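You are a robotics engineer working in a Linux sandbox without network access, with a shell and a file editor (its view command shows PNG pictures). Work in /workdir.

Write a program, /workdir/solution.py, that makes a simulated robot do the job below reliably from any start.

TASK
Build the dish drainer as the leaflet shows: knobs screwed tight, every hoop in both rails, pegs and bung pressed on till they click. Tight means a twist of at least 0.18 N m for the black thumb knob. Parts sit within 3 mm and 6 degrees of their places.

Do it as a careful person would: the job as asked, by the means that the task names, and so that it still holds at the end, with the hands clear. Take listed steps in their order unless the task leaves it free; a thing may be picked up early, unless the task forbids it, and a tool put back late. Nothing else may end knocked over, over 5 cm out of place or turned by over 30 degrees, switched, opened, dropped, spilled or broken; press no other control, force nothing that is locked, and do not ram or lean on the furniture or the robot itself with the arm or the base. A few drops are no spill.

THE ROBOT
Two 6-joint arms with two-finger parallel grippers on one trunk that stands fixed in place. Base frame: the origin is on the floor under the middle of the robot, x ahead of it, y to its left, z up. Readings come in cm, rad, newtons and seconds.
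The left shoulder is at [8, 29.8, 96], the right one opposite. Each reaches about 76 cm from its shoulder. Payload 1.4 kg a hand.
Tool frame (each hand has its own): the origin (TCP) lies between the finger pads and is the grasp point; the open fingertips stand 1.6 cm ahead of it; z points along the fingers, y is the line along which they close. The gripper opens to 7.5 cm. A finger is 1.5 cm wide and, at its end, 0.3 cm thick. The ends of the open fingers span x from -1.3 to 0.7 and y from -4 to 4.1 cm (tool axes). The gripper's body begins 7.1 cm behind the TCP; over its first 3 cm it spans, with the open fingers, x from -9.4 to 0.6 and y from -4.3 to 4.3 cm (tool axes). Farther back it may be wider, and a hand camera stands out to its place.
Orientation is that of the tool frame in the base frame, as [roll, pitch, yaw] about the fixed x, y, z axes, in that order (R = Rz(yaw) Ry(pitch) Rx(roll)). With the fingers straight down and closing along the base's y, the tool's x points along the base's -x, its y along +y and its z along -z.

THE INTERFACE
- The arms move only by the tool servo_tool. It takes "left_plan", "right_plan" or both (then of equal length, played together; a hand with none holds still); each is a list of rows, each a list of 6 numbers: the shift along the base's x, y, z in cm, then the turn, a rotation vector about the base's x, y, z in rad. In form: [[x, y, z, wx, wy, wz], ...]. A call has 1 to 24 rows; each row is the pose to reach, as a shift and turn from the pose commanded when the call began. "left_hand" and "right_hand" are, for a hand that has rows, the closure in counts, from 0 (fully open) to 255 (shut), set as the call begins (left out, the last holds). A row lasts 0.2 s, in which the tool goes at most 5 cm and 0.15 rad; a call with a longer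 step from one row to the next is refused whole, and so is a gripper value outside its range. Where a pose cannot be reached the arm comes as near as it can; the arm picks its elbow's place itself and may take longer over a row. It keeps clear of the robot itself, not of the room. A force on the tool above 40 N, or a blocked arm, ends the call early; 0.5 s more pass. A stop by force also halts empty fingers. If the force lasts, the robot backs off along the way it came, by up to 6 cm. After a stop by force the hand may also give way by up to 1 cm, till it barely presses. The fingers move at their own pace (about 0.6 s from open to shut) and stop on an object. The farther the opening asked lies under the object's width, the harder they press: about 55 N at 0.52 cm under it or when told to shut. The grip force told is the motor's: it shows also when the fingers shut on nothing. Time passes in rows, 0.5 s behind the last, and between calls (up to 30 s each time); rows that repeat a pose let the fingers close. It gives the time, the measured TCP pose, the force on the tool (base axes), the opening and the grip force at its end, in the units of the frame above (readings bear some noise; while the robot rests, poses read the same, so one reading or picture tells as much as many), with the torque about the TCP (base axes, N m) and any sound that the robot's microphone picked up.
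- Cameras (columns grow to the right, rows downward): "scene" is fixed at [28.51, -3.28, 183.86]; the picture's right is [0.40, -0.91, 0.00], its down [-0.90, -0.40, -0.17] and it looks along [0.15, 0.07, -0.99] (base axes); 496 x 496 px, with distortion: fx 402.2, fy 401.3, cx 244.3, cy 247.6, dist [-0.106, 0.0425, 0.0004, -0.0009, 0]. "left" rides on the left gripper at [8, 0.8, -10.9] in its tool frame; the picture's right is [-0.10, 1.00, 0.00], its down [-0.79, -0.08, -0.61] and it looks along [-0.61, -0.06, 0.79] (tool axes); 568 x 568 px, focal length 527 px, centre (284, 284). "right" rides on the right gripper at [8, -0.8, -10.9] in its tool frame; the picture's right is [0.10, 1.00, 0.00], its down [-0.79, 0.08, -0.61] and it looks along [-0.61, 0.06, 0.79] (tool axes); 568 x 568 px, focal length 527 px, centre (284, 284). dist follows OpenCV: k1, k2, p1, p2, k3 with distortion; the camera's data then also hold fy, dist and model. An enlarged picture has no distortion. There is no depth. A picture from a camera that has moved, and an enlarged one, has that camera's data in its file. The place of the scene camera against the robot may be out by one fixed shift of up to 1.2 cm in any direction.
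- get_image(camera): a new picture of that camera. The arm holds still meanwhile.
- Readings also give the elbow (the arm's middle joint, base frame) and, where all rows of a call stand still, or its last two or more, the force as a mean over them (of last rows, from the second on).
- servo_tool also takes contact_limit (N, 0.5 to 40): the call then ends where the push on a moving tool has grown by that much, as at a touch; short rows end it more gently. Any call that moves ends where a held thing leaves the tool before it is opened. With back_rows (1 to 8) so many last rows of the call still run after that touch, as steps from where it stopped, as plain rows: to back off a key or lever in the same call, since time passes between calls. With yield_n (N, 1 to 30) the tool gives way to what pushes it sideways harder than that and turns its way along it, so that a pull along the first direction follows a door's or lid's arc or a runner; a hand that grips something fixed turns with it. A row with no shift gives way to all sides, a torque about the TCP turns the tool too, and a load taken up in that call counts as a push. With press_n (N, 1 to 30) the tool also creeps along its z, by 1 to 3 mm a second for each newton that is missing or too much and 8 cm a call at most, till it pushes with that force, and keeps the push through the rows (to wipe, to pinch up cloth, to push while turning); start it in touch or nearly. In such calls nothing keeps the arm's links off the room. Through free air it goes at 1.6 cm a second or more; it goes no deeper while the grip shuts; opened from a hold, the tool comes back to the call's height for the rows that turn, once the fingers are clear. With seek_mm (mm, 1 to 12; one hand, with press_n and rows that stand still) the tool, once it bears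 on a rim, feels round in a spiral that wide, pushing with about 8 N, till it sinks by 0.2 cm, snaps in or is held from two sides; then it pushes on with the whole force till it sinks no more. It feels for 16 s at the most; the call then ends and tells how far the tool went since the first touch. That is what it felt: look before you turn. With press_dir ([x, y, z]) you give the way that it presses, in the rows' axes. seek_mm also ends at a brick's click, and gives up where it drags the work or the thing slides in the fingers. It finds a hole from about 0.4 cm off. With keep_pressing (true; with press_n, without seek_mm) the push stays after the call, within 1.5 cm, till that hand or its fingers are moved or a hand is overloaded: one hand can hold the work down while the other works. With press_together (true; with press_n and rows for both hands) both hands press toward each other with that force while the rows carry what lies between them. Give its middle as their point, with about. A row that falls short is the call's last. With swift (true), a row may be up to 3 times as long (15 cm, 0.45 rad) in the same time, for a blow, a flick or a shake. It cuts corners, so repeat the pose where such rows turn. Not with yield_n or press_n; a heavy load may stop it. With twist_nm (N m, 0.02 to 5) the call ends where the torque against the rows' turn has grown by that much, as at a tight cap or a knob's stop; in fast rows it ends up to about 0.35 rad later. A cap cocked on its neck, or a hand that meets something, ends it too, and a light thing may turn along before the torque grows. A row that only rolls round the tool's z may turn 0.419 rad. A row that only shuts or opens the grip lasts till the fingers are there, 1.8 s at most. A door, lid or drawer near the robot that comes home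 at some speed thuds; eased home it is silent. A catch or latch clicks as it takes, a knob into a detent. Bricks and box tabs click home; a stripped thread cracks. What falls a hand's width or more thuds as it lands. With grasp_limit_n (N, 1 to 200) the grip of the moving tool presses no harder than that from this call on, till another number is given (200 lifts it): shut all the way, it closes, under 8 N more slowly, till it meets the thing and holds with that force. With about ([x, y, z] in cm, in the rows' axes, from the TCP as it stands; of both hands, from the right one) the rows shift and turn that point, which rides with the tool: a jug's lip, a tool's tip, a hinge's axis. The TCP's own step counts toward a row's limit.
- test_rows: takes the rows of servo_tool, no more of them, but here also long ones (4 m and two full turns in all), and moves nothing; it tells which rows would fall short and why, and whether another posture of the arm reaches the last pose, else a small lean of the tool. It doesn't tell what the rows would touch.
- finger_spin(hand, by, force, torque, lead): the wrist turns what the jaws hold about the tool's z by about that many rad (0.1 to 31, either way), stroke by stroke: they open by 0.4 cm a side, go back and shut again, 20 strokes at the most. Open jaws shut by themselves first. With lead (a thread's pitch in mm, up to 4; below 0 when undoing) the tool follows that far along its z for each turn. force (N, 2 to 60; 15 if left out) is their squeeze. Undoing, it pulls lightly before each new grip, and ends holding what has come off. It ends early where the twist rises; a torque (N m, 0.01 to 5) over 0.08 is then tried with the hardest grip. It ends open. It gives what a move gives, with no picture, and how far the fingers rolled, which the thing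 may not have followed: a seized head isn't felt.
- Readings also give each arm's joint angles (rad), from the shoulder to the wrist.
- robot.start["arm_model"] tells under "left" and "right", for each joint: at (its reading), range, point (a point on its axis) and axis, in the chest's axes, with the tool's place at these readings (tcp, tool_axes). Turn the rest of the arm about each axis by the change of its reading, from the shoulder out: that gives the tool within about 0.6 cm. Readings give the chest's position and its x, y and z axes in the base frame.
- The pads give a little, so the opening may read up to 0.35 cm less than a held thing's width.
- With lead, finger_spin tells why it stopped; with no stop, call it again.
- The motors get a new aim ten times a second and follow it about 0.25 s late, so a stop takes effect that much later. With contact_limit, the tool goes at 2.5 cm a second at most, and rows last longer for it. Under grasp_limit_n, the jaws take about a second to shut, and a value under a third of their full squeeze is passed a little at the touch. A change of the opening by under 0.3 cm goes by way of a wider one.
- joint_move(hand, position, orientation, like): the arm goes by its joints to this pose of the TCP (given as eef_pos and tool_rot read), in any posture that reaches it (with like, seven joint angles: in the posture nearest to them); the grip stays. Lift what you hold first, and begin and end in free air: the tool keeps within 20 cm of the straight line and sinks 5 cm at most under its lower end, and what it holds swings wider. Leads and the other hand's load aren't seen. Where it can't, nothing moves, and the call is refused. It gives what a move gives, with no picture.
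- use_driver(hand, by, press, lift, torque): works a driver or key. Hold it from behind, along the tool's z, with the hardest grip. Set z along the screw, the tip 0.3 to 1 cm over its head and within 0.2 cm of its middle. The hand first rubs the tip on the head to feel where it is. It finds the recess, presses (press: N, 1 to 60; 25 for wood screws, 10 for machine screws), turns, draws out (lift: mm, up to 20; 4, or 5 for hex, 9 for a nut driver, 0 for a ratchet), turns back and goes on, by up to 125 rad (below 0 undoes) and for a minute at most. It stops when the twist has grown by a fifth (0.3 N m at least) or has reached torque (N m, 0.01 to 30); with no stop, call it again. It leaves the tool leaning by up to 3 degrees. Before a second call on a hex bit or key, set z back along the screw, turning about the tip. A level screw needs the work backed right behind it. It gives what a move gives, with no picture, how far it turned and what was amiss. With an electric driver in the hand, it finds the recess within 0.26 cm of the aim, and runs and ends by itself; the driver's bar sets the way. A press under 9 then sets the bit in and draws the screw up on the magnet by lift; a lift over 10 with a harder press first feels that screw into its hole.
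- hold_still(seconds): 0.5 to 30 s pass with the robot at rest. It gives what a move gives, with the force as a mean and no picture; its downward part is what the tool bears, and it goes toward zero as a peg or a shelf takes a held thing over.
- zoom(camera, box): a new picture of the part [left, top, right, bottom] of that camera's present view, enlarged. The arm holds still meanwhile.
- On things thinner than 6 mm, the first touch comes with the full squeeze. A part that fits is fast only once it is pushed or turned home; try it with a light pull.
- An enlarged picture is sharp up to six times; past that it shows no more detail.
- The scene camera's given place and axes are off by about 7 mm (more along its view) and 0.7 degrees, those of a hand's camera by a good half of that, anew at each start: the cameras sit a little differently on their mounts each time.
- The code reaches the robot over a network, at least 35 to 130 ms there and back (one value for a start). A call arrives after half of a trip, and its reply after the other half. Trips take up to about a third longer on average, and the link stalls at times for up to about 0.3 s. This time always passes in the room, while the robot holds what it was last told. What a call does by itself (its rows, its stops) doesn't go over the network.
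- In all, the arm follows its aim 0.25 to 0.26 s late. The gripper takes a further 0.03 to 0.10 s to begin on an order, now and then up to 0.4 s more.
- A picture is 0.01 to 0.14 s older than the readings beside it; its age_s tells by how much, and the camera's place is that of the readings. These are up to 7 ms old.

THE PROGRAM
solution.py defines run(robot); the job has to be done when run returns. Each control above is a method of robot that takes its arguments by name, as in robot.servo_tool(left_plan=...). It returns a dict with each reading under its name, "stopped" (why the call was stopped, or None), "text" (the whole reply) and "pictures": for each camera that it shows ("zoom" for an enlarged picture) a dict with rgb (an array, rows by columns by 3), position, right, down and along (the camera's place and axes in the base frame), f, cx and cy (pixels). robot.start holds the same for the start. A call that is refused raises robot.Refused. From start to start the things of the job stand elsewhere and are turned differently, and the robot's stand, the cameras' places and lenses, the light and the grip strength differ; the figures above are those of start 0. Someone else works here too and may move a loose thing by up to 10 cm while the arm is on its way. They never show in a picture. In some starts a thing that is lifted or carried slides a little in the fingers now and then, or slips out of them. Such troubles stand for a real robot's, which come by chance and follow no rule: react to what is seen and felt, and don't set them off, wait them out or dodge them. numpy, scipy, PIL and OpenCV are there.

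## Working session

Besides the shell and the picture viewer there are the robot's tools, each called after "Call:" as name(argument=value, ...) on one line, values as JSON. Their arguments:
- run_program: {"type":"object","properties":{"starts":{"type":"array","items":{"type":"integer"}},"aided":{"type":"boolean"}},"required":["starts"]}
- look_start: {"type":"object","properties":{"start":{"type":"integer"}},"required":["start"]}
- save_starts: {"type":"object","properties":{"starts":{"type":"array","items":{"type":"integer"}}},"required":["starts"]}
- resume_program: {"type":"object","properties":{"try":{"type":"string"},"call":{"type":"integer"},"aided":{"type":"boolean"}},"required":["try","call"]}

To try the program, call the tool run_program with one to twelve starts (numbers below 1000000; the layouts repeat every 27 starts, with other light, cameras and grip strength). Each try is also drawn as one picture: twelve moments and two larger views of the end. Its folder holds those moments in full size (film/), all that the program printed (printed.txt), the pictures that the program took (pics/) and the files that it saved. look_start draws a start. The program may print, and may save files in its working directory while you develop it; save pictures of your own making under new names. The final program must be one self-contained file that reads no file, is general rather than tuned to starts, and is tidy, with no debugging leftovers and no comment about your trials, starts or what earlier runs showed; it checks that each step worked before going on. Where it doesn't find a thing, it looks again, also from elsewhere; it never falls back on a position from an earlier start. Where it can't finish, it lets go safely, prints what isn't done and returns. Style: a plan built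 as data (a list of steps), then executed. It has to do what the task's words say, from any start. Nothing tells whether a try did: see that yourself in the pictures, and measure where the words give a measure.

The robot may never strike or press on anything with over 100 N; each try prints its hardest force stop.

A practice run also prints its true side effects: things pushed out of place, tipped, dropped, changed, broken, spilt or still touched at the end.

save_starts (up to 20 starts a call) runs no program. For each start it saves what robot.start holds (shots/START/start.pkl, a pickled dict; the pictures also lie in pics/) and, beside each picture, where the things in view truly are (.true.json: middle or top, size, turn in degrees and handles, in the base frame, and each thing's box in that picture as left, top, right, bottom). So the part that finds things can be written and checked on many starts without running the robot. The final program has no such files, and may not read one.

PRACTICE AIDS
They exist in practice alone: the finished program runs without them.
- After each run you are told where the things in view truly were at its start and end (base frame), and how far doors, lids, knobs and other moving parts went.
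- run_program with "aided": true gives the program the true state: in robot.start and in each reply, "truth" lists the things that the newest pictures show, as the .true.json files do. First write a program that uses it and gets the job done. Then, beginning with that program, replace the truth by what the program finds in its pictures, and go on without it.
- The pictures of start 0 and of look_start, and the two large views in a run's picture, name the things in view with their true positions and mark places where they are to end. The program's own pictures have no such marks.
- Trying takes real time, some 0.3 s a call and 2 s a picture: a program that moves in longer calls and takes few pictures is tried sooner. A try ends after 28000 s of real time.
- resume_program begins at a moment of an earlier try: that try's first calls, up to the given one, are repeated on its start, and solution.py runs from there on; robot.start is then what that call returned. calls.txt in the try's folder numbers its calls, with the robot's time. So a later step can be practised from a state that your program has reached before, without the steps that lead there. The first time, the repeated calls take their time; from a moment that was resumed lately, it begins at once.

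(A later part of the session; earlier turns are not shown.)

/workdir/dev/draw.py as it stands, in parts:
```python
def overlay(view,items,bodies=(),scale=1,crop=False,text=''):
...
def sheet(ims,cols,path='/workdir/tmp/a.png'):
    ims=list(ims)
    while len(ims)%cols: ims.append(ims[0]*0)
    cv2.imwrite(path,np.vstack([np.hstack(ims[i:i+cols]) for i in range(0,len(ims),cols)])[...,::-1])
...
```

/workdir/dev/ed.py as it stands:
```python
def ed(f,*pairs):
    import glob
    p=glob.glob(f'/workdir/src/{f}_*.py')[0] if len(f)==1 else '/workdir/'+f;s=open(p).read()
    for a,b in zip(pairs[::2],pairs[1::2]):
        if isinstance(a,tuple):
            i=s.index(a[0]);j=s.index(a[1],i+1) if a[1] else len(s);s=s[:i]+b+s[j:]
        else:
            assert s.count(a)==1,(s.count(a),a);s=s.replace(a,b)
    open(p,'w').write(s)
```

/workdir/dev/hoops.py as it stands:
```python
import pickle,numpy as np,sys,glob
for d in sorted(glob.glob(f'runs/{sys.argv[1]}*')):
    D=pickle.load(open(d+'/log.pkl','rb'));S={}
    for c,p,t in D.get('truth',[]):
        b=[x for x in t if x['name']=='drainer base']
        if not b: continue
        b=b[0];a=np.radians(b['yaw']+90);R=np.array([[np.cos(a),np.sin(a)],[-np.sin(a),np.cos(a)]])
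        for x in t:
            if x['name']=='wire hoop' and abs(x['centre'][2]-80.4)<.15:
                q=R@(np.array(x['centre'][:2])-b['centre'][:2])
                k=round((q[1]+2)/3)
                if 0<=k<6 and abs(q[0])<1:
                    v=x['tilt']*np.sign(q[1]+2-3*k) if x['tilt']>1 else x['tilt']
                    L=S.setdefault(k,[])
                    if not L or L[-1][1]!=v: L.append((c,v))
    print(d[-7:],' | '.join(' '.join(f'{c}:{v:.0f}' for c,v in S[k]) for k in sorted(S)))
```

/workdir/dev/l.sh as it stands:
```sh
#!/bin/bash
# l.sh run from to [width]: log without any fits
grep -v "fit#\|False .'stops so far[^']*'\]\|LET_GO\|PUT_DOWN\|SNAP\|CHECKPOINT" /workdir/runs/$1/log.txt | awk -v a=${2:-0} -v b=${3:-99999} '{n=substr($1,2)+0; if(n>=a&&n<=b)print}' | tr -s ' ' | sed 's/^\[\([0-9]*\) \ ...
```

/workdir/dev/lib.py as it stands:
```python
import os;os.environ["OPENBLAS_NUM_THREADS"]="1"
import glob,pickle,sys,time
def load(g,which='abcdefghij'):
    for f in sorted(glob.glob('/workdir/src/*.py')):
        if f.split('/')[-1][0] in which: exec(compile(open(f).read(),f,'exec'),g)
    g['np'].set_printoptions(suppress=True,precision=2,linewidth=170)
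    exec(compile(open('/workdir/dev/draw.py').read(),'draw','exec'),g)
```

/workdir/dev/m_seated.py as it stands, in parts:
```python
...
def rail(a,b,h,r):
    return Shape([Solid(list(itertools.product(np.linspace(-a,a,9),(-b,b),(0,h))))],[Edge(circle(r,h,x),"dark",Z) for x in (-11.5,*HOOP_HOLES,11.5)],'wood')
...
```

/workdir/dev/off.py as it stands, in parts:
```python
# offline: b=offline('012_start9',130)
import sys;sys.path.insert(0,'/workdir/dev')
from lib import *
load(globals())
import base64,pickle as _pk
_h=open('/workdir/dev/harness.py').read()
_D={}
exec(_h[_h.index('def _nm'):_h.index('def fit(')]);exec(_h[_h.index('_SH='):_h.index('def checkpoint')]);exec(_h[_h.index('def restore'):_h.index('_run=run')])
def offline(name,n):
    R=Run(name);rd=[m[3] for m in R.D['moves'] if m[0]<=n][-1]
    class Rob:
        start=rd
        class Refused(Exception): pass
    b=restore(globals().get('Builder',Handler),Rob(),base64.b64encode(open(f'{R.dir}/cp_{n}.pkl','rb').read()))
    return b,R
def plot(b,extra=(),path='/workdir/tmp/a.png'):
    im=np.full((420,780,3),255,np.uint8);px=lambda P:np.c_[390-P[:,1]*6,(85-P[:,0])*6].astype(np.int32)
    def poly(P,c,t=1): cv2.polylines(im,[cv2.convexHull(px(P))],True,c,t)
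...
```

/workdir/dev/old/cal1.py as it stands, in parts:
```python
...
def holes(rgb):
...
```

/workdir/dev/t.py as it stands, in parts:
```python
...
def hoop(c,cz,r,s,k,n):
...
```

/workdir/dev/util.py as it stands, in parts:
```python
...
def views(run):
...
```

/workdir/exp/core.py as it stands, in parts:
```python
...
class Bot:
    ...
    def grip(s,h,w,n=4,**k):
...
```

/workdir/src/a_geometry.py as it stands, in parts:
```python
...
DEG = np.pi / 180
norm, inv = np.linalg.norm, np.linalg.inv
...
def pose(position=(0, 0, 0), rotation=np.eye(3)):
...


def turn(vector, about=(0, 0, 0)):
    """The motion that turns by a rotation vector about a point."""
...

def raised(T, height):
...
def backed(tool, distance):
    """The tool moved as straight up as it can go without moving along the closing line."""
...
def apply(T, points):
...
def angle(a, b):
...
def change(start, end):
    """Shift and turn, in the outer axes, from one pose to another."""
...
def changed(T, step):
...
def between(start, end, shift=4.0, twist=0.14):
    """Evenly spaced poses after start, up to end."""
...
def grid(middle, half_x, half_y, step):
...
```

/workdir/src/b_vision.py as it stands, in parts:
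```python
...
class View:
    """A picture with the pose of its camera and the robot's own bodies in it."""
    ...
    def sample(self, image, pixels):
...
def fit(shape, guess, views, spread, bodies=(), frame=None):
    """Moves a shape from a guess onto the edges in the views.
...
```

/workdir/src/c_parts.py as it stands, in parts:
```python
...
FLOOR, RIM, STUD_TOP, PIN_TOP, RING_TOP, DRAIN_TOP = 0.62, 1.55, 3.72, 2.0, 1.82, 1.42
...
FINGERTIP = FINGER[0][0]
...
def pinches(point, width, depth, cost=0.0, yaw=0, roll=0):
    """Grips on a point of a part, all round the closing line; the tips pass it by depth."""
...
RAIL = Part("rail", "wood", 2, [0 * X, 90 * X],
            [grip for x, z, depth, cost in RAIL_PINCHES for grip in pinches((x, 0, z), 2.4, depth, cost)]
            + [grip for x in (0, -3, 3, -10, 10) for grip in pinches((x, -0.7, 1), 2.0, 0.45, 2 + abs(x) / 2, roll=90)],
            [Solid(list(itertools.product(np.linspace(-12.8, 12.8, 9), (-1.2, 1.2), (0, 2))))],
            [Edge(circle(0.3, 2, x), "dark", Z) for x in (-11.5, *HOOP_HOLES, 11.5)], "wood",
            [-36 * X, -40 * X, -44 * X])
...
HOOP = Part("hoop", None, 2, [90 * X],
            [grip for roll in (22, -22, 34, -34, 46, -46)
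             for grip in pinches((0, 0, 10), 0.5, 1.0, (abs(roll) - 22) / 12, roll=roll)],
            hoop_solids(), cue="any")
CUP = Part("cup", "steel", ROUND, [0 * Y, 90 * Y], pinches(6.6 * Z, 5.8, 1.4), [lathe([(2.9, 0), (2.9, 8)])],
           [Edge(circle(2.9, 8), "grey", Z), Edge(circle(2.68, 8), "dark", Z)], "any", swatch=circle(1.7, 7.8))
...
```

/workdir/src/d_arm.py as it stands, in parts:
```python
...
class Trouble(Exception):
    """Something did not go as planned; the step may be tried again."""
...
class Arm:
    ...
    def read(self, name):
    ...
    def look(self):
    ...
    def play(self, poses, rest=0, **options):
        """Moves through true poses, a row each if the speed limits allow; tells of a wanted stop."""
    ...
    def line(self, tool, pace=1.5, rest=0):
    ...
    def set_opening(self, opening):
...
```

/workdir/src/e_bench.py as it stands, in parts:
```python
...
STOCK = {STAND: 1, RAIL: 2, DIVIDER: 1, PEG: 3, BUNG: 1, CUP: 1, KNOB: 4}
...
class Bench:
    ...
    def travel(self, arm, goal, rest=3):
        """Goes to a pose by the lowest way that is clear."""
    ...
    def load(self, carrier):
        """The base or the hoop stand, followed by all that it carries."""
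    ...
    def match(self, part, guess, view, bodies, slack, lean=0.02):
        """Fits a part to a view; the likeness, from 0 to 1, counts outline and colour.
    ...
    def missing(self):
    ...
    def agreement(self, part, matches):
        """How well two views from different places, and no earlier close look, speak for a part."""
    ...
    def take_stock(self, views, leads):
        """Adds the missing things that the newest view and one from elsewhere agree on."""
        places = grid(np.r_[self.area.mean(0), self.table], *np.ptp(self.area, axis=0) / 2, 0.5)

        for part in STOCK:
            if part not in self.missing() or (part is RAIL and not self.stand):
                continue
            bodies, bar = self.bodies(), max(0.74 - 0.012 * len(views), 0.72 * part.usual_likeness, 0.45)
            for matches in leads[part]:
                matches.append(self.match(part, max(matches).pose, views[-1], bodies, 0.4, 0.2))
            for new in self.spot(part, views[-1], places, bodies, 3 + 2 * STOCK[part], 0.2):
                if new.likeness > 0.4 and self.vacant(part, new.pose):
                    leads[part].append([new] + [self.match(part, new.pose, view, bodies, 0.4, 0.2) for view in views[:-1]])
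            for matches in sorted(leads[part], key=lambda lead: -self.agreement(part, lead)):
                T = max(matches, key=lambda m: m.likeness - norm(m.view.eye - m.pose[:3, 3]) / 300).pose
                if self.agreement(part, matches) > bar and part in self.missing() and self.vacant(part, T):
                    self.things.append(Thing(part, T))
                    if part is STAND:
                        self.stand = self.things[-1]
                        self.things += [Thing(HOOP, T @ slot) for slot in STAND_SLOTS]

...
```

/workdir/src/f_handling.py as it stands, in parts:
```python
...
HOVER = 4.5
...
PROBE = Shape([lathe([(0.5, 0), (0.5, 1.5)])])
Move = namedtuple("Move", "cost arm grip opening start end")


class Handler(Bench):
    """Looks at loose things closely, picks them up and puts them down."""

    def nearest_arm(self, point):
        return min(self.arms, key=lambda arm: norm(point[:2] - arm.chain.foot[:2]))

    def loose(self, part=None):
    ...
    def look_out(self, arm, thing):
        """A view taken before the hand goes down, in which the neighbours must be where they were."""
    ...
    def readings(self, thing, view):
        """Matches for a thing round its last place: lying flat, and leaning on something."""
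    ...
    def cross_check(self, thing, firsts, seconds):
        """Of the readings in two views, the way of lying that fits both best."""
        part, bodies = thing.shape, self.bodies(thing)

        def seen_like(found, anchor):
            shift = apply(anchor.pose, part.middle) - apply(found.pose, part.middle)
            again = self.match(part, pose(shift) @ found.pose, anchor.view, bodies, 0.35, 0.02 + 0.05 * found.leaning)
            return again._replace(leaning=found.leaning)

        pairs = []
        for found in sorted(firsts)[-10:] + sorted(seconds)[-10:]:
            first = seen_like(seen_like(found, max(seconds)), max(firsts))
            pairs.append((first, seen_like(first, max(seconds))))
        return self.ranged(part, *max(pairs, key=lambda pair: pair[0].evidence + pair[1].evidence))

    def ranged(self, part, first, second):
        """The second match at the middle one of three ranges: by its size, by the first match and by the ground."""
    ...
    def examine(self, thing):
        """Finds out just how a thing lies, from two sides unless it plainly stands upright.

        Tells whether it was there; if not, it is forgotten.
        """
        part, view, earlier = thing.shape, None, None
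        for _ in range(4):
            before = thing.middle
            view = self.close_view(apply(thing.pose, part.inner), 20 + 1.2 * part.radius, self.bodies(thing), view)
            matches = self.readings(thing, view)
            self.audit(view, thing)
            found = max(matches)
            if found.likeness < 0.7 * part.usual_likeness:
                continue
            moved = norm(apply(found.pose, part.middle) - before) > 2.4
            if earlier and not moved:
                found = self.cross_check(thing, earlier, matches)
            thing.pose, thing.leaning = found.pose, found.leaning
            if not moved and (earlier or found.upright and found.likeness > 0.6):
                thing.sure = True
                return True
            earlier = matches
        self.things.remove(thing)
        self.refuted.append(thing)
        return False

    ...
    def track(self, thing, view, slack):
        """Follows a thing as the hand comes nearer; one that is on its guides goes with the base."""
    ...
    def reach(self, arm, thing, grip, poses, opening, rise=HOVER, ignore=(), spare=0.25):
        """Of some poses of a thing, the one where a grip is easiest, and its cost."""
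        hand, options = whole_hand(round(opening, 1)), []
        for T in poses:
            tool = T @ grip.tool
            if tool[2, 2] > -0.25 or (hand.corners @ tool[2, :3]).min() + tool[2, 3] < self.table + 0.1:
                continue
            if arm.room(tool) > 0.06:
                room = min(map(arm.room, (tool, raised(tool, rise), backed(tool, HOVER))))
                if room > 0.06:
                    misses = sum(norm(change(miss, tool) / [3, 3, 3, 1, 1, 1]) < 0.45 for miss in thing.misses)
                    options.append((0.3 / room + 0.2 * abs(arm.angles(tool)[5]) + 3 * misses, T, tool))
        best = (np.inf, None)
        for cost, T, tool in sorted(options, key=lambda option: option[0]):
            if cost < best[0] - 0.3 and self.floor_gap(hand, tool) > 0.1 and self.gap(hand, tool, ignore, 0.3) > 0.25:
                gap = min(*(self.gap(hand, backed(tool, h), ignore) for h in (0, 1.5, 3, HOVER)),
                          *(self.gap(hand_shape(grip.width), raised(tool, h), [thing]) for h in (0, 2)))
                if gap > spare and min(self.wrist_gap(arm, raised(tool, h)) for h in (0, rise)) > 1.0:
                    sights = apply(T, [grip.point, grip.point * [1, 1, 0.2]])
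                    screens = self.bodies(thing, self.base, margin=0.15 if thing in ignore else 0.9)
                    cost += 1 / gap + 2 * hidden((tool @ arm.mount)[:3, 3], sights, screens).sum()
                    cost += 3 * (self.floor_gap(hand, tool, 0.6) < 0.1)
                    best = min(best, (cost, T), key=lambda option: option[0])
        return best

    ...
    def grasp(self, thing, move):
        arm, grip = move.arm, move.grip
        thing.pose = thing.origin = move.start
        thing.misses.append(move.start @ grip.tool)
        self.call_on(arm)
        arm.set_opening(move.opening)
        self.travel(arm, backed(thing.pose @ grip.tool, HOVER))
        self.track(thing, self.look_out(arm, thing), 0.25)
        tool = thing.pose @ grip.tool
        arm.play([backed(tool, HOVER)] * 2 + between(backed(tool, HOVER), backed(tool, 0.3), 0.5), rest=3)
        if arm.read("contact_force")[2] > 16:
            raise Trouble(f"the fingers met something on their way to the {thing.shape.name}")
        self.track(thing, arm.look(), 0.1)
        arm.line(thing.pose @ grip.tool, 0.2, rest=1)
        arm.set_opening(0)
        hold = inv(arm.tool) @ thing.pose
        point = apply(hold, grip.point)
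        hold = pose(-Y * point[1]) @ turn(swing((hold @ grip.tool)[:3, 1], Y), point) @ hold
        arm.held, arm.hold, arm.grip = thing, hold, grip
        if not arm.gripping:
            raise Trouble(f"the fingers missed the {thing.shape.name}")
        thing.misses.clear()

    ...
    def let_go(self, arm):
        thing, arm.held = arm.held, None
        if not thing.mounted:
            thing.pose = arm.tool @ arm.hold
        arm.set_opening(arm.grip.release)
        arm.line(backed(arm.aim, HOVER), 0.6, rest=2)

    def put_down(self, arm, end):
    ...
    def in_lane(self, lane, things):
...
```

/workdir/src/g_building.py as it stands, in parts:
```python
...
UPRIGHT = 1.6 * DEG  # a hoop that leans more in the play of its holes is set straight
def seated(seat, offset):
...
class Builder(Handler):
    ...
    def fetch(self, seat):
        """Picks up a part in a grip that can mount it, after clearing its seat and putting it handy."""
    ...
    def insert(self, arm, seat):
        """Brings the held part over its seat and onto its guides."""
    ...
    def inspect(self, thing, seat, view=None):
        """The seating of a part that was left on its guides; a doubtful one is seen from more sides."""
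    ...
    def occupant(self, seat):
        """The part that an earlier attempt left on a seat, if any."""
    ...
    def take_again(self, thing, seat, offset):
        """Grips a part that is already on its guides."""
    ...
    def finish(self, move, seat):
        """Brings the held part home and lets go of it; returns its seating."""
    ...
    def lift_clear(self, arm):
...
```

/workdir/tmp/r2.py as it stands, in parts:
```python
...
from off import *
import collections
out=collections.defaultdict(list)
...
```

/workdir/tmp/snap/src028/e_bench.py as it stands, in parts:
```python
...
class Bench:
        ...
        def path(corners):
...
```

```bash
cd /workdir && sed -i 's/^import collections/import collections;from off import _SH/' tmp/r2.py && python tmp/r2.py 034_start56 034_start112 034_start111 033_start56 034_start89
```

```text
034_start56 27 [ 37. -21.  75.] 0.77 0.37 69
034_start56 28 [ 37. -21.  75.] 0.78 0.36 73
034_start56 30 [38. 39. 75.] 0.59 0.16 77
034_start56 36 [36. 41. 75.] 0.66 0.45 83
034_start56 39 [ 37. -19.  75.] 0.79 0.16 95
034_start56 51 [ 36. -20.  75.] 0.69 0.19 89
034_start56 52 [ 37. -20.  75.] 0.56 0.11 101
034_start56 55 [36. 35. 75.] 0.72 0.38 92
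034_start56 56 [36. 31. 75.] 0.81 0.23 79
034_start56 57 [36. 30. 75.] 0.73 0.17 99
034_start56 57 [37. 29. 75.] 0.74 0.16 101
034_start56 59 [ 36. -21.  75.] 0.63 0.18 90
034_start56 60 [ 37. -20.  75.] 0.69 0.14 100
034_start56 61 [ 37. -20.  75.] 0.57 0.17 92
034_start56 62 [ 36. -20.  75.] 0.8 0.19 99
034_start56 68 [ 36. -17.  75.] 0.78 0.15 103
034_start56 69 [ 38. -20.  75.] 0.58 0.54 59
034_start56 73 [ 36. -22.  75.] 0.79 0.18 87
034_start56 74 [ 35. -21.  75.] 0.62 0.14 92
034_start56 75 [ 38. -18.  75.] 0.58 0.14 80
034_start56 78 [ 36. -18.  75.] 0.68 0.28 87
034_start56 79 [ 36. -18.  75.] 0.8 0.16 99
034_start56 80 [ 36. -20.  75.] 0.68 0.16 91
034_start56 81 [ 36. -18.  75.] 0.83 0.19 93
034_start56 82 [ 36. -22.  75.] 0.71 0.22 100
034_start56 87 [ 36. -20.  75.] 0.66 0.19 85
034_start56 88 [ 36. -21.  75.] 0.78 0.17 101
034_start56 89 [ 38. -20.  75.] 0.69 0.63 64
034_start56 92 [ 36. -21.  75.] 0.66 0.18 92
034_start56 93 [ 36. -19.  75.] 0.84 0.21 94
034_start56 94 [ 38. -19.  75.] 0.77 0.7 65
034_start56 97 [ 36. -25.  75.] 0.68 0.14 105
034_start56 98 [ 36. -20.  75.] 0.78 0.15 101
034_start112 28 [30. 14. 76.] 0.83 0.91 53
034_start112 29 [30. 14. 76.] 0.76 0.82 79
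034_start112 35 [30. 14. 76.] 0.57 0.45 55
034_start112 37 [30. 13. 76.] 0.79 0.77 41
034_start112 44 [30. 14. 76.] 0.77 0.68 101
034_start112 51 [39.  9. 76.] 0.76 0.61 94
034_start112 52 [30. 14. 76.] 0.56 0.41 96
034_start112 72 [39. 10. 76.] 0.67 0.68 88
034_start112 95 [43. 60. 76.] 0.55 0.6 218
034_start111 35 [30.  9. 76.] 0.58 0.3 33
034_start111 67 [42. 12. 76.] 0.73 0.19 92
034_start111 67 [42. 10. 76.] 0.68 0.2 86
034_start111 68 [42. 17. 76.] 0.96 0.9 99
034_start111 86 [42. 17. 77.] 0.88 0.61 91
033_start56 28 [48.  8. 76.] 0.91 0.85 70
033_start56 29 [48.  8. 76.] 0.91 0.85 81
033_start56 30 [48.  8. 76.] 0.91 0.88 27
033_start56 33 [48.  8. 76.] 0.92 0.92 39
033_start56 36 [48.  9. 76.] 0.78 0.71 53
033_start56 48 [48.  8. 76.] 0.88 0.53 96
033_start56 49 [39. 13. 76.] 0.64 0.55 92
033_start56 50 [48.  8. 76.] 0.85 0.58 87
033_start56 54 [39. 13. 76.] 0.62 0.54 95
034_start89 28 [43.  6. 75.] 0.93 0.95 54
034_start89 29 [43.  6. 75.] 0.91 0.93 82
034_start89 35 [42.  6. 75.] 0.89 0.56 89
034_start89 51 [37.  6. 75.] 0.56 0.72 88
034_start89 52 [43.  6. 74.] 0.76 0.75 92
034_start89 54 [36.  6. 75.] 0.85 0.65 91
034_start89 58 [42.  6. 75.] 0.78 0.64 91
('divider', None) 46 support [0.71 0.84] lengthwise-support [-0.12 -0.07 -0.01  0.04]
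('peg', None) 188 support [0.69 0.81] lengthwise-support [-0.23 -0.07  0.    0.06]
('bung', None) 74 support [0.78 0.89] lengthwise-support [-0.09 -0.05 -0.    0.02]
('knob', None) 260 support [0.68 0.81] lengthwise-support [-0.15 -0.08  0.01  0.08]
('rail', np.False_) 72 support [0.48 0.73] lengthwise-support [-0.64 -0.62 -0.27  0.03]
('hoop stand', None) 84 support [0.38 0.62] lengthwise-support [-0.12 -0.02  0.09  0.21]
('cup', None) 107 support [0.42 0.58] lengthwise-support [-0.1  -0.06  0.01  0.11]
('rail', np.True_) 125 support [0.55 0.76] lengthwise-support [-0.14 -0.11  0.02  0.22]
('hoop', None) 60 support [0.59 0.72] lengthwise-support [-0.17 -0.14 -0.08  0.04]
```

```bash
cd /workdir && python - <<'E'
import sys;sys.path.insert(0,'dev')
from ed import ed
ed('e','''        likeness = found.support * min(coloured / 0.85, 1) * min(seen / 0.45, 0.8 + 0.2 * seen)
''','''        likeness = min(found.support, 1.3 * found.lengthwise)
        likeness *= min(coloured / 0.85, 1) * min(seen / 0.45, 0.8 + 0.2 * seen)
''')
E
cat > tmp/r3.py <<'E'
import sys;sys.path.insert(0,'/workdir/dev')
from off import *
b,R=offline('034_start112',287)
t=b.loose(RAIL)[0]
def sh(m): print(' ',apply(m.pose,RAIL.middle).round(2),'T',round(angle(m.pose[:3,2],Z)/DEG),round(m.likeness,2),m.count,m.leaning,round(m.evidence))
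A=b.readings(t,R.pic(94));[sh(m) for m in sorted(A)[::-1]]
t.pose=max(A).pose;print()
B=b.readings(t,R.pic(95));[sh(m) for m in sorted(B)[::-1]]
print();sh(b.cross_check(t,A,B))
sheet([overlay(R.pic(n),[(RAIL,max(M).pose,(255,0,0))],scale=2,crop=700) for n,M in ((94,A),(95,B))],2)
E
python tmp/r3.py
```

```text
  [43.47 58.64 74.44] T 0 0.54 193 False 36
  [43.47 58.66 74.44] T 1 0.54 193 False 36
  [43.48 58.72 74.43] T 6 0.58 193 True 33
  [43.33 58.71 74.55] T 6 0.58 193 True 32
  [43.35 58.71 74.54] T 6 0.58 193 True 32
  [43.5  58.72 74.42] T 6 0.58 193 True 32
  [43.34 58.7  74.54] T 6 0.58 193 True 32
  [46.25 58.63 74.6 ] T 0 0.32 182 False -5
  [43.95 58.61 74.96] T 90 0.04 84 False -26
  [43.18 58.89 74.08] T 24 0.18 165 True -38
  [41.26 59.9  74.44] T 0 0.11 194 False -46
  [41.21 60.06 74.74] T 90 0.09 193 False -50

  [43.28 59.83 75.53] T 90 0.5 216 False 33
  [43.22 58.67 74.71] T 0 0.48 213 False 28
  [43.22 58.69 74.7 ] T 0 0.48 213 False 28
  [43.24 59.66 75.69] T 89 0.53 218 True 25
  [43.21 58.43 74.77] T 11 0.5 208 True 18
  [43.22 58.46 74.74] T 11 0.5 208 True 18
  [43.21 58.65 74.75] T 1 0.49 214 True 16
  [43.22 58.91 74.77] T 15 0.41 219 True 0
  [43.22 58.88 74.79] T 15 0.41 219 True 0
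  [44.51 60.61 74.85] T 90 0.09 101 False -26
  [42.92 61.29 74.66] T 0 0.16 206 False -40
  [45.82 59.62 74.79] T 0 0.14 206 False -43

  [43.24 59.68 75.67] T 89 0.52 218 False 38
```

View /workdir/tmp/a.png

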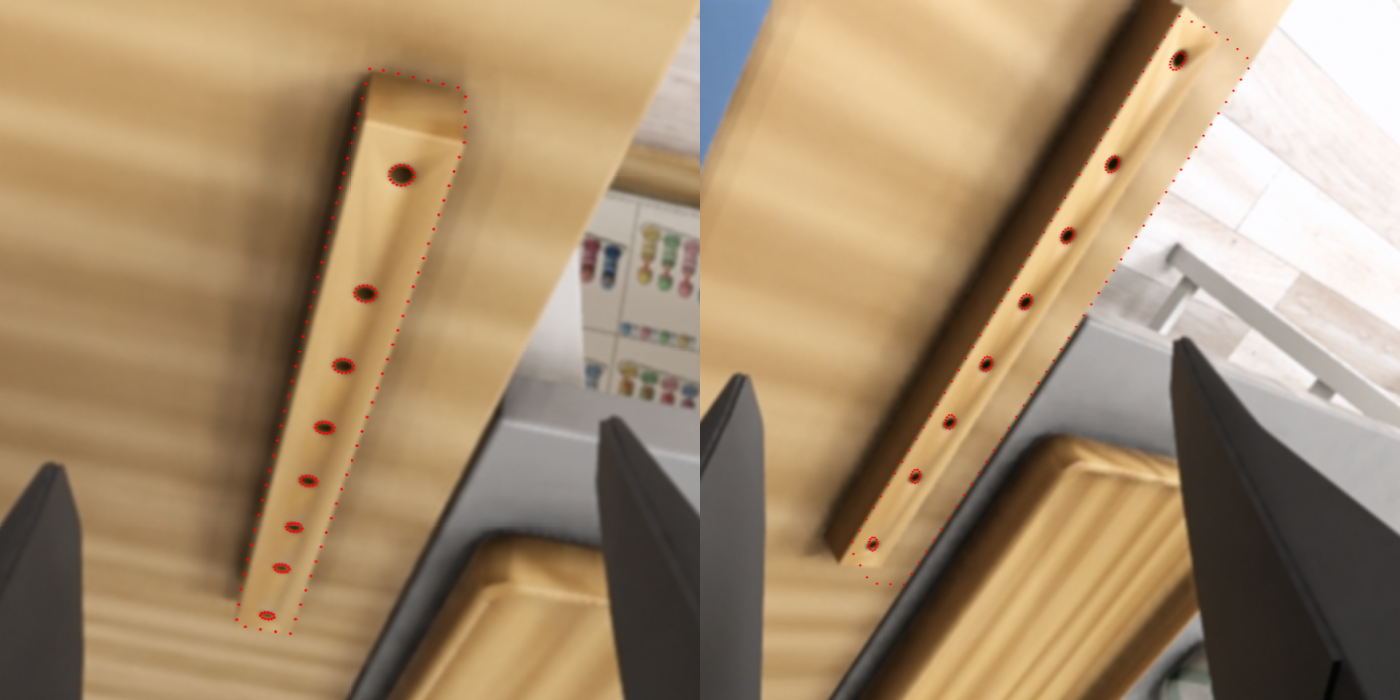

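```bash
cd /workdir && cat > tmp/r4.py <<'E'
import sys;sys.path.insert(0,'/workdir/dev')
from off import *
import re
cases=[]
for d in sorted(glob.glob('runs/03[34]_*')+glob.glob('runs/029_*')):
    name=d.split('/')[-1];R=Run(name)
    for l in open(d+'/log.txt'):
        m=re.match(r'\[(\d+) p(\d+) \d+s\] EXAMINE rail@\[\s*(\S+)\s+(\S+)\s+(\S+)\s*\] T(\d+)',l)
        if m and abs(float(m[4]))>47:
            n=int(m[2])+1
            F=[f for f in R.fits if f['shape']=='rail' and f['by']=='match' and R.views[f['views'][0]]['n']==n and abs(f['pose'][1,3]-float(m[4]))<2 and f['pose'][2,2]>.998]
            if F:
                f=max(F,key=lambda f:f['support']);cases.append((name,n,f['pose'],f['support']))
pickle.dump(cases,open('tmp/wood.pkl','wb'))
print(len(cases),np.sort([c[3] for c in cases]).round(2))
print([(c[0],c[1]) for c in sorted(cases,key=lambda c:c[3])[:6]])
E
python tmp/r4.py
```

```text
65 [0.15 0.2  0.49 0.53 0.54 0.54 0.54 0.54 0.55 0.55 0.55 0.55 0.55 0.56 0.56 0.56 0.56 0.56 0.56 0.57 0.57 0.57 0.57 0.57 0.58 0.58 0.58 0.58 0.58 0.59 0.59 0.59 0.59
 0.59 0.6  0.6  0.6  0.6  0.6  0.61 0.61 0.61 0.61 0.61 0.61 0.61 0.62 0.62 0.62 0.63 0.63 0.63 0.63 0.64 0.64 0.64 0.64 0.64 0.64 0.64 0.65 0.65 0.67 0.69 0.72]
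[('034_start112', 101), ('029_start60', 50), ('034_start88', 73), ('033_start94', 65), ('034_start88', 82), ('029_start59', 76)]
```

```bash
cd /workdir && cat > tmp/r5.py <<'E'
import sys;sys.path.insert(0,'/workdir/dev')
import off
from off import *
cases=pickle.load(open('tmp/wood.pkl','rb'))
_en=View.edges_near
MODE=[0]
def en(self,cue,pixels,normals,span,keep=4):
    o,w=_en(self,cue,pixels,normals,span,keep)
    if cue=='wood' and MODE[0]:
        r,g,b=np.log(self.sample(self.rgb,(pixels+normals*14)[:,None])[:,0]+12).T
        woody=((r-b>.3)&(r-g<.55))[:,None]
        o2,w2=_en(self,'any',pixels,normals,span,keep)
        o,w=np.where(woody,o2,o),np.where(woody,w2,w)
    return o,w
View.edges_near=en
res=[];last=None
for name,n,T,s in cases:
    if s<.4: continue
    if name!=last: R=Run(name);last=name
    v=R.pic(n);row=[]
    for MODE[0] in (0,1):
        fr=pose(apply(T,RAIL.middle),T[:3,:3])
        f=fit(RAIL,T,[v],(.3,.3,.3,1,.1,2),frame=fr);g=fit(RAIL,f.pose,[v],(.3,.3,.3,12,1.5,2),frame=fr)
        h=fit(RAIL,T@pose((0,-4,0)),[v],(.5,.5,.3,12,1.5,2),frame=fr@pose((0,-4,0)))
        row+=[f.support,g.support,angle(g.pose[:3,2],Z)/DEG,h.support]
    res.append(row)
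print(np.percentile(res,[0,10,50,90,100],axis=0).round(2))
E
python tmp/r5.py
```

```text
[[ 0.49  0.44  0.11  0.    0.64  0.69  0.27  0.15]
 [ 0.55  0.55  0.48  0.02  0.75  0.75  0.43  0.17]
 [ 0.6   0.59  1.46  0.13  0.8   0.82  1.84  0.23]
 [ 0.64  0.64  5.23  0.22  0.88  0.89  5.13  0.39]
 [ 0.71  0.71 10.38  0.37  0.94  0.94 11.2   0.55]]
```

```bash
cd /workdir && python - <<'E'
import sys;sys.path.insert(0,'dev')
from ed import ed
ed('e','''            if part not in self.missing() or (part is RAIL and not self.stand):
                continue
''','''            if part not in self.missing():
                continue
''',
'''            for matches in sorted(leads[part], key=lambda lead: -self.agreement(part, lead)):
''','''            if part is RAIL and not self.stand:
                continue
            for matches in sorted(leads[part], key=lambda lead: -self.agreement(part, lead)):
''')
ed('f',('        def seen_like(found, anchor):','        return self.ranged('),
'''        def seen_like(found, anchor):
            """A reading tried in the view of another, in its own place and in that of the other."""
            shift = apply(anchor.pose, part.middle) - apply(found.pose, part.middle)
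            guesses = [pose(shift) @ found.pose] + [found.pose] * int(norm(shift) > 0.5)
            again = max(self.match(part, T, anchor.view, bodies, 0.35, 0.02 + 0.05 * found.leaning) for T in guesses)
            return again._replace(leaning=found.leaning)

        pairs = []
        for found in sorted(firsts)[-10:] + sorted(seconds)[-10:]:
            first = seen_like(seen_like(found, max(seconds)), max(firsts))
            pairs.append((first, seen_like(first, max(seconds))))
''',
'''            moved = norm(apply(found.pose, part.middle) - before) > 2.4
''','''            moved = norm(apply(found.pose, part.middle) - before) > 2.4
            plain = found.likeness > 0.6 or thing.sure and norm(found.pose[:3, 3] - thing.pose[:3, 3]) < 0.6
''',
'(earlier or found.upright and found.likeness > 0.6)','(earlier or found.upright and plain)',
'''Move = namedtuple("Move", "cost arm grip opening start end")
''','''Move = namedtuple("Move", "cost arm grip opening start end")


def hovering(shape, T, tool):
    """The tool backed off from a grip on a shape until the fingertips are above all of it."""
    depth = apply(T, shape.corners)[:, 2].max() - apply(tool, FINGERTIP * Z)[2]
    return backed(tool, max(HOVER, depth + 1.2))
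''',
'(tool, raised(tool, rise), backed(tool, HOVER))','(tool, raised(tool, rise), hovering(thing.shape, T, tool))',
('        self.travel(arm, backed(thing.pose @ grip.tool, HOVER))','        arm.set_opening(0)\n        hold'),
'''        self.travel(arm, hovering(thing.shape, thing.pose, thing.pose @ grip.tool))
        self.track(thing, self.look_out(arm, thing), 0.25)
        tool = thing.pose @ grip.tool
        high = hovering(thing.shape, thing.pose, tool)
        arm.play([high] * 2 + between(high, backed(tool, 0.3), 0.5), rest=3)
        if arm.read("contact_force")[2] > 16:
            raise Trouble(f"the fingers met something on their way to the {thing.shape.name}")
        self.track(thing, arm.look(), 0.1)
        arm.line(thing.pose @ grip.tool, 0.2, rest=1)
        if arm.read("contact_force")[2] > 10:
            arm.line(backed(arm.tool, 0.25), rest=4)
''',
'''        arm.line(backed(arm.aim, HOVER), 0.6, rest=2)
''','''        arm.line(hovering(thing.shape, thing.pose, arm.aim), 0.6, rest=2)
''')
E
python dev/hoops.py 034 | tail -30; cat tmp/h2.py
```

```text
tart111 979:1 | 1006:1 1010:0 | 1031:1 1034:3 1043:1 1046:3 1055:1 1058:2 | 1084:1 1123:2 | 1108:0 1111:4 1120:0 1123:3 | 1145:0 1148:3 1157:0
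tart112 807:2 | 832:1 | 858:-3 867:1 | 894:1 | 918:1 921:0 | 948:1
tart114 817:0 820:1 | 846:0 | 867:1 | 892:1 895:2 | 918:1 922:3 931:1 934:2 | 956:1 959:0 1010:1
tart117 765:1 | 790:1 | 816:1 | 837:1 | 865:2 874:0 877:-2 886:1 889:-4 | 914:4 923:1 926:4 935:0 938:1
tart120 723:1 726:0 | 751:1 | 775:1 | 800:0 804:1 | 831:2 | 855:1
tart122 773:1 | 798:1 | 820:1 | 848:-2 864:-4 | 897:1 | 922:1 925:0
tart123 770:1 | 794:0 | 819:1 | 840:1 843:3 855:2 | 882:2 | 906:0 909:1
tart124 878:1 | 902:0 906:-2 915:0 918:2 1216:3 | 943:1 | 965:0 968:-4 980:-3 991:0 995:-3 1133:-4 | 1019:1 1072:2 | 1044:2
start56 
start86 821:1 | 843:1 | 868:1 | 893:1 | 920:3 929:1 932:2 | 954:1 957:-3 966:0 969:-4 981:1
start88 787:0 790:1 | 812:1 815:0 | 838:1 842:4 854:3 | 875:1 | 899:1 | 923:1 926:0
start89 746:1 | 774:1 778:2 787:0 790:-2 799:0 802:1 | 824:1 | 848:1 854:0 | 875:2 | 900:1 903:3 915:-3 924:1 927:-4
import pickle,numpy as np,sys,glob,re
for d in sys.argv[1:]:
    d='runs/'+d;D=pickle.load(open(d+'/log.pkl','rb'));S={}
    for c,p,t in D.get('truth',[]):
        b=[x for x in t if x['name']=='drainer base']
        if not b: continue
        b=b[0];a=np.radians(b['yaw']+90);R=np.array([[np.cos(a),np.sin(a)],[-np.sin(a),np.cos(a)]])
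        for x in t:
            if x['name']=='wire hoop' and abs(x['centre'][2]-80.4)<.35:
                q=R@(np.array(x['centre'][:2])-b['centre'][:2]);X=x
                k=round((q[1]+2)/3)
                if 0<=k<6 and abs(q[0])<1:
                    L=S.setdefault(k,[]);v=(x['tilt'],x['centre'][2])
                    if not L or L[-1][1]!=v: L.append((c,v,q[1]+2-3*k))
    print(d);log=open(d+'/log.txt').read()
    M=re.findall(r'INSPECT hoop.*\n(?:.*fit#.*\n)*.*-> \[(.*)\]',log)
    for k in sorted(S): print('  ',' '.join(f'{c}:T{v[0]} z{v[1]} dy{y:.2f}' for c,v,y in S[k]),'| meas',M[k].split() if k<len(M) else '')
print(X,b)
```

```bash
cd /workdir && python - <<'E'
import sys;sys.path.insert(0,'dev')
from ed import ed
ed('g',('    def finish(self, move, seat):','    def lift_clear('),
'''    def straighten(self, hoop, seat, offset):
        """Tips a leaning hoop a little past upright, which slides its feet to the middle of their holes."""
        arm = self.take_again(hoop, seat, offset).arm
        place = self.base.pose @ seat.pose
        goal = turn(-np.sign(offset[3]) * UPRIGHT * place[:3, 0], place[:3, 3]) @ hoop.pose @ inv(arm.hold)
        arm.line(goal, rest=3)
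        arm.line(changed(goal, 0.8 * change(arm.tool, goal)), rest=2)
        self.let_go(arm)
        return self.inspect(hoop, seat, arm.look())

    def mount(self, seat):
        thing = self.occupant(seat)
        move = self.take_again(thing, seat, self.inspect(thing, seat)) if thing else self.fetch(seat)
        arm, thing, seat = move.arm, move.arm.held, seat._replace(pose=inv(self.base.pose) @ move.end)
        self.link.heard = ""
        if not thing.mounted:
            self.insert(arm, seat)
        getattr(self, seat.fasten)(arm, seat)
        self.let_go(arm)
        offset = self.inspect(thing, seat, arm.look())
        for _ in range(2):
            if seat.part is HOOP and abs(offset[3]) > UPRIGHT:
                offset = self.straighten(thing, seat, offset)
        if not seated(seat, offset):
            raise Trouble(f"the {seat.part.name} does not sit right")
        thing.finished = True

''')
E
sh dev/l.sh 034_start111 60 260 150 | head -50; cat > tmp/c1.py <<'E'
import sys;sys.path.insert(0,'/workdir/dev')
from off import *
R=Run('034_start111')
rows={}
for f in R.fits:
    if f['shape']=='cup' and f['by']=='match':
        n=R.views[f['views'][0]]['n'];m=apply(f['pose'],CUP.middle)
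        key=(int(round(m[0]/5)*5),int(round(m[1]/5)*5),'up' if f['pose'][2,2]>.8 else 'side')
        d=rows.setdefault(key,{});d[n]=max(d.get(n,0),float(f['support']))
for k,d in sorted(rows.items()):
    if max(d.values())>.5: print(k,{n:round(s,2) for n,s in sorted(d.items()) if s>.4 and n<90})
E
python tmp/c1.py
```

```text
92 p26 ===== find the parts
92 p26 SURVEY
173 p56 TROUBLE in survey a cup is not to be found
173 p56 RECOVER
173 p56 CHECK_PLACE BASE@[56.51 11.83 75.16] T0
175 p57 EXAMINE knob@[38.37 -36.59 74.68] T3
176 p57 JM 2.8000000000000114 [0. -0.01 0.]
179 p58 EXAMINE peg@[45.67 -30.91 75.8] T96
181 p59 AUDIT sure peg@[53.42 -28.46 75.08] T1
181 p59 AUDIT sure knob@[59.5 -26.18 74.85] T2
183 p60 EXAMINE knob@[69.86 -16.98 74.4] T21
188 p62 EXAMINE divider@[37.51 -14.7 75.29] T1
190 p63 AUDIT sure peg@[30.24 -12.91 74.64] T1
190 p63 EXAMINE bung@[59.27 -13.25 75.23] T6
192 p64 EXAMINE knob@[30.99 -7.61 75.87] T85
197 p66 EXAMINE rail@[42.03 10.7 75.17] T3
204 p68 EXAMINE rail@[30.61 17.97 74.84] T1
206 p69 SURVEY
215 p77 JM 6.399999999999977 [0. 0.02 -0.01]
218 p78 EXAMINE cup@[41.74 -1.91 75.17] T2
222 p80 CHECK_PLACE hoop stand@[50.69 42.94 75.33] T2 
226 p81 ===== bring the base within reach
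226 p81 EXAMINE rail@[30.33 17.72 74.38] T0
228 p82 SET_ASIDE rail@[30.62 17.93 74.54] T0 
228 p82 GRASP rail@[30.62 17.93 74.54] T0 move(left c=5.2 g=2.50 z0=[-0.01 -0.26 -0.97] to [46.48 59.98 74.46] x1=[-0.97 0. -0.26])
242 p85 -> True
242 p85 EXAMINE rail@[42.14 16.59 75.17] T3
245 p86 SET_ASIDE rail@[42.28 16.43 75.04] T3 
245 p86 GRASP rail@[42.28 16.43 75.04] T3 move(left c=3.8 g=1.00 z0=[0.04 -0.51 -0.86] to [46.48 65.98 74.46] x1=[-0.87 0. -0.5])
259 p89 -> True
259 p89 EXAMINE cup@[41.55 -2.12 75.19] T1
(40, -25, 'up') {}
(40, 0, 'side') {79: 0.49, 80: 0.49}
(40, 0, 'up') {27: 0.78, 28: 0.83, 29: 0.83, 32: 0.85, 36: 0.54, 39: 0.65, 42: 0.56, 43: 0.61, 49: 0.55, 56: 0.74, 70: 0.77, 71: 0.83, 72: 0.83, 75: 0.85, 78: 0.54, 79: 0.5, 80: 0.72, 87: 0.76}
(40, 45, 'side') {54: 0.63}
(45, -30, 'side') {39: 0.52}
(45, -5, 'side') {39: 0.53}
(45, 0, 'side') {28: 0.53, 71: 0.51, 79: 0.46}
(45, 45, 'side') {48: 0.64}
(55, 45, 'side') {53: 0.59}
(60, -5, 'side') {28: 0.45, 31: 0.58, 32: 0.56, 49: 0.5, 71: 0.43, 74: 0.59, 75: 0.56}
(60, 40, 'side') {33: 0.46, 34: 0.53, 53: 0.64, 76: 0.69, 77: 0.67}
(60, 45, 'side') {45: 0.78}
(65, 55, 'side') {35: 0.57}
(75, 5, 'side') {32: 0.7, 40: 0.57, 50: 0.47, 51: 0.77, 75: 0.7}
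(80, 25, 'side') {37: 0.65, 47: 0.68}
```

```bash
cd /workdir && python - <<'E'
import sys;sys.path.insert(0,'dev')
from ed import ed
ed('e','''        """Looks round until nothing is missing."""
''','''        """Looks round until nothing is missing, or until what was found deserves a closer look first."""
''',
'''            if not self.missing():
                return
        raise Trouble(f"a {''','''            if not self.missing() or len(views) >= 16 and len(self.things) > known:
                return
        raise Trouble(f"a {''',
'''        views, leads = [], {part: [] for part in STOCK}
''','''        views, leads, known = [], {part: [] for part in STOCK}, len(self.things)
''')
E
for d in runs/02[89]_* runs/03[34]_*; do grep -h "TROUBLE" $d/log.txt | sed "s/.*TROUBLE in [a-z_]* //" | cut -c1-60 | sed "s|^|$(basename $d) |"; done | awk '{r=$1; $1=""; c[$0]++; if(index(s[$0],r)==0) s[$0]=s[$0]" "r} END{for(k in c) print c[k],k,":",s[k]}' | sed 's/_start/:/g' | sort -rn; awk 'length>120' src/*.py | wc -l
```

```text
11  the right arm has no clear way :  028:28 028:30
8  the knob has moved :  028:38 028:40 028:43 029:57 033:56 033:57
7  the rail has moved :  028:33 029:57 034:112 034:56
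6  the peg has moved :  028:35 028:37
5  the fingers missed the peg :  033:89
5  the base has moved :  033:56
4  the left arm was stopped: stopped in row 1 (left hand): the :  028:30 029:61 029:64 033:108
3  the cup was not where it had been :  028:40 028:43
2  the right arm was stopped: stopped in row 1 (right hand): th :  029:56 034:89
2  the right arm was stopped: out of reach :  028:35 033:70
2  the cup has moved :  028:43 029:67
1  the right arm was stopped: stopped in row 4 (right hand): th :  034:117
1  the right arm was stopped: stopped in row 14 (right hand): t :  029:62
1  the right arm was stopped: stopped in row 10 (right hand): t :  028:43
1  the peg was not where it had been :  028:37
1  the knob was not where it had been :  028:35
1  the fingers missed the rail :  034:56
1  the fingers missed the knob :  028:35
1  the fingers missed the cup :  028:43
1  the fingers met something on their way to the knob :  033:88
1  the divider is not in its place :  029:57
1  a peg is not to be found :  033:86
1  a cup is not to be found :  034:111
3
```

```bash
cd /workdir && grep -h "TROUBLE.*was stopped" runs/0{28,29,33,34}_*/log.txt | cut -c1-190; grep -n "TROUBLE.*left arm was stopped" -B4 -A22 <(sh dev/l.sh 033_start108 0 9999 150) | head -50; awk 'length>120 {print FILENAME": "$0}' src/*.py
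```

```text
[148 p48 350s] TROUBLE in put_down the left arm was stopped: stopped in row 1 (left hand): the held thing left the tool; the commanded pose is now the measured one
[659 p174 1422s] TROUBLE in regrip the right arm was stopped: out of reach
[198 p65 479s] TROUBLE in put_down the right arm was stopped: stopped in row 10 (right hand): the force on the tool passed its limit at 40 N (the readings are from after the stop); the comma
[314 p92 740s] TROUBLE in put_down the right arm was stopped: stopped in row 1 (right hand): the held thing left the tool; the commanded pose is now the measured one
[163 p55 366s] TROUBLE in put_down the left arm was stopped: stopped in row 1 (left hand): the held thing left the tool; the commanded pose is now the measured one
[323 p93 714s] TROUBLE in grasp the right arm was stopped: stopped in row 14 (right hand): the force on the tool passed its limit at 46 N (the readings are from after the stop); the commande
[206 p70 463s] TROUBLE in put_down the left arm was stopped: stopped in row 1 (left hand): the held thing left the tool; the commanded pose is now the measured one
[166 p55 385s] TROUBLE in put_down the left arm was stopped: stopped in row 1 (left hand): the held thing left the tool; the commanded pose is now the measured one
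[772 p181 1644s] TROUBLE in regrip the right arm was stopped: out of reach
[1048 p254 2192s] TROUBLE in grasp the right arm was stopped: stopped in row 4 (right hand): the force on the tool passed its limit at 40 N (the readings are from after the stop); the comman
[303 p89 661s] TROUBLE in grasp the right arm was stopped: stopped in row 1 (right hand): the force on the tool passed its limit at 40 N (the readings are from after the stop); the commanded
18-155 p52 EXAMINE rail@[40.24 13.37 74.6] T1
19-157 p53 SET_ASIDE rail@[40.2 13.11 74.53] T3 
20-157 p53 GRASP rail@[40.2 13.11 74.53] T3 move(left c=3.0 g=0.50 z0=[0.11 -0.25 -0.96] to [46.49 55.51 74.09] x1=[-0.97 0. -0.26])
21-166 p55 REPLY servo_tool True ['stopped in row 1 (left hand): the held thing left the tool']
22:166 p55 TROUBLE in put_down the left arm was stopped: stopped in row 1 (left hand): the held thing left the tool
23-166 p55 RECOVER
24-167 p55 CHECK_BASE
25-171 p56 EXAMINE rail@[40.17 13.3 74.86] T1
26-173 p57 EXAMINE rail@[40.2 13. 74.68] T0
27-175 p58 SET_ASIDE rail@[40.35 13.04 74.61] T1 
28-175 p58 GRASP rail@[40.35 13.04 74.61] T1 move(left c=3.0 g=0.50 z0=[0.08 -0.25 -0.96] to [46.49 55.51 74.09] x1=[-0.97 0. -0.26])
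29-189 p61 -> True
30-189 p61 EXAMINE rail@[29.99 25.32 74.03] T0
31-192 p62 SET_ASIDE rail@[30. 25.48 74.1] T0 
32-192 p62 GRASP rail@[30. 25.48 74.1] T0 move(left c=5.6 g=2.75 z0=[0.01 -0.38 -0.92] to [46.49 61.51 74.09] x1=[-0.92 0. -0.38])
33-206 p65 -> True
34-206 p65 EXAMINE peg@[32.48 2.18 74.69] T0
35-209 p66 SET_ASIDE peg@[32.44 2.36 74.69] T0 
36-209 p66 GRASP peg@[32.44 2.36 74.69] T0 move(left c=2.7 g=0.00 z0=[-0. -0. -1.] to [34.49 49.51 74.79] x1=[-0.87 -0.5 -0.])
37-223 p69 -> True
38-223 p69 PULL_BASE left [-18. 1. 0.]
39-238 p70 CHECK_BASE
40-241 p71 ===== mount rail 1
41-241 p71 EXAMINE rail@[46.49 55.42 74.12] T0
42-245 p73 GRASP rail@[46.58 55.4 73.77] T1 move(left c=3.2 g=0.50 z0=[0.26 -0.01 -0.97] to [44.09 16.7 75.41] x1=[0.02 0.97 -0.26])
43-254 p75 REPLY servo_tool True ['stopped in row 3 (left hand): the held thing left the tool']
44-254 p75 RECOVER
src/e_bench.py:                     leads[part].append([new] + [self.match(part, new.pose, view, bodies, 0.4, 0.2) for view in views[:-1]])
src/f_handling.py:                     + 0.25 * max(cramped, 0) + 0.15 * norm(way) + min(norm(way), 0.7) + len(self.in_lane(lane, self.loose()))
src/f_handling.py:             for grip in pinches((*at, RIM - 0.4), 0.4, 0.25, abs(aside) + abs(roll), yaw + 90 - 90 * across, roll)[22:27]:
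```

```bash
cd /workdir && python - <<'E'
import sys;sys.path.insert(0,'dev')
from ed import ed
ed('e','''                    leads[part].append([new] + [self.match(part, new.pose, view, bodies, 0.4, 0.2) for view in views[:-1]])
''','''                    earlier = [self.match(part, new.pose, view, bodies, 0.4, 0.2) for view in views[:-1]]
                    leads[part].append([new] + earlier)
''',
'''        """Adds the missing things that the newest view and one from elsewhere agree on."""
        places = grid(np.r_[self.area.mean(0), self.table], *np.ptp(self.area, axis=0) / 2, 0.5)

''','''        """Adds the missing things that views from two places agree on.

        Rails have to wait for the hoop stand, whose sides look like them.
        """
        places = grid(np.r_[self.area.mean(0), self.table], *np.ptp(self.area, axis=0) / 2, 0.5)
''')
ed('f','''min(norm(way), 0.7) + len(self.in_lane(lane, self.loose()))
                    + 99 *''','''min(norm(way), 0.7)
                    + len(self.in_lane(lane, self.loose())) + 99 *''',
'''            for grip in pinches((*at, RIM - 0.4), 0.4, 0.25, abs(aside) + abs(roll), yaw + 90 - 90 * across, roll)[22:27]:
''','''            grips = pinches((*at, RIM - 0.4), 0.4, 0.25, abs(aside) + abs(roll), yaw + 90 - 90 * across, roll)
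            for grip in (grip for grip in grips if abs(grip.pitch) <= 15):
''')
E
time python dev/mock.py 2 3 5 7 8 11 13 16 2>&1 | tail -20
```

```text
3 sim 7 cpu 0 puts 0 hits [] base [57. 11.] rows [] Traceback (most recent call last): |   File "/workdir/src/e_bench.py" |     rough = max((fit(BASE |                  ~~~^^^^^^^^^^^^^^^^^^^^^^^^^^^^^^^^^^^^^^^^^ |   File "<string>" |   File "/workdir/dev/mock.py" |     return Fit(best | TypeError: Fit.__new__() missing 1 required positional argument: 'lengthwise'
2 sim 7 cpu 0 puts 0 hits [] base [60.9  3.4] rows [] Traceback (most recent call last): |   File "/workdir/src/e_bench.py" |     rough = max((fit(BASE |                  ~~~^^^^^^^^^^^^^^^^^^^^^^^^^^^^^^^^^^^^^^^^^ |   File "<string>" |   File "/workdir/dev/mock.py" |     return Fit(best | TypeError: Fit.__new__() missing 1 required positional argument: 'lengthwise'
5 sim 7 cpu 0 puts 0 hits [] base [52.  1.] rows [] Traceback (most recent call last): |   File "/workdir/src/e_bench.py" |     rough = max((fit(BASE |                  ~~~^^^^^^^^^^^^^^^^^^^^^^^^^^^^^^^^^^^^^^^^^ |   File "<string>" |   File "/workdir/dev/mock.py" |     return Fit(best | TypeError: Fit.__new__() missing 1 required positional argument: 'lengthwise'
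7 sim 7 cpu 0 puts 0 hits [] base [54.4  5. ] rows [] Traceback (most recent call last): |   File "/workdir/src/e_bench.py" |     rough = max((fit(BASE |                  ~~~^^^^^^^^^^^^^^^^^^^^^^^^^^^^^^^^^^^^^^^^^ |   File "<string>" |   File "/workdir/dev/mock.py" |     return Fit(best | TypeError: Fit.__new__() missing 1 required positional argument: 'lengthwise'
8 sim 7 cpu 0 puts 0 hits [] base [57.1  3. ] rows [] Traceback (most recent call last): |   File "/workdir/src/e_bench.py" |     rough = max((fit(BASE |                  ~~~^^^^^^^^^^^^^^^^^^^^^^^^^^^^^^^^^^^^^^^^^ |   File "<string>" |   File "/workdir/dev/mock.py" |     return Fit(best | TypeError: Fit.__new__() missing 1 required positional argument: 'lengthwise'
11 sim 7 cpu 0 puts 0 hits [] base [52.  6.] rows [] Traceback (most recent call last): |   File "/workdir/src/e_bench.py" |     rough = max((fit(BASE |                  ~~~^^^^^^^^^^^^^^^^^^^^^^^^^^^^^^^^^^^^^^^^^ |   File "<string>" |   File "/workdir/dev/mock.py" |     return Fit(best | TypeError: Fit.__new__() missing 1 required positional argument: 'lengthwise'
13 sim 7 cpu 0 puts 0 hits [] base [56.1  5.2] rows [] Traceback (most recent call last): |   File "/workdir/src/e_bench.py" |     rough = max((fit(BASE |                  ~~~^^^^^^^^^^^^^^^^^^^^^^^^^^^^^^^^^^^^^^^^^ |   File "<string>" |   File "/workdir/dev/mock.py" |     return Fit(best | TypeError: Fit.__new__() missing 1 required positional argument: 'lengthwise'
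16 sim 7 cpu 0 puts 0 hits [] base [52.1 -1. ] rows [] Traceback (most recent call last): |   File "/workdir/src/e_bench.py" |     rough = max((fit(BASE |                  ~~~^^^^^^^^^^^^^^^^^^^^^^^^^^^^^^^^^^^^^^^^^ |   File "<string>" |   File "/workdir/dev/mock.py" |     return Fit(best | TypeError: Fit.__new__() missing 1 required positional argument: 'lengthwise'
real	0m1.448s
user	0m1.908s
sys	0m0.172s
```

```bash
cd /workdir && grep -n "Fit(" dev/mock.py | cut -c1-220
```

```text
18:    if best is None: return Fit(guess,np.eye(6),.1,50)
20:    return Fit(best,np.eye(6),.85 if n>=12 else 0,n)
```

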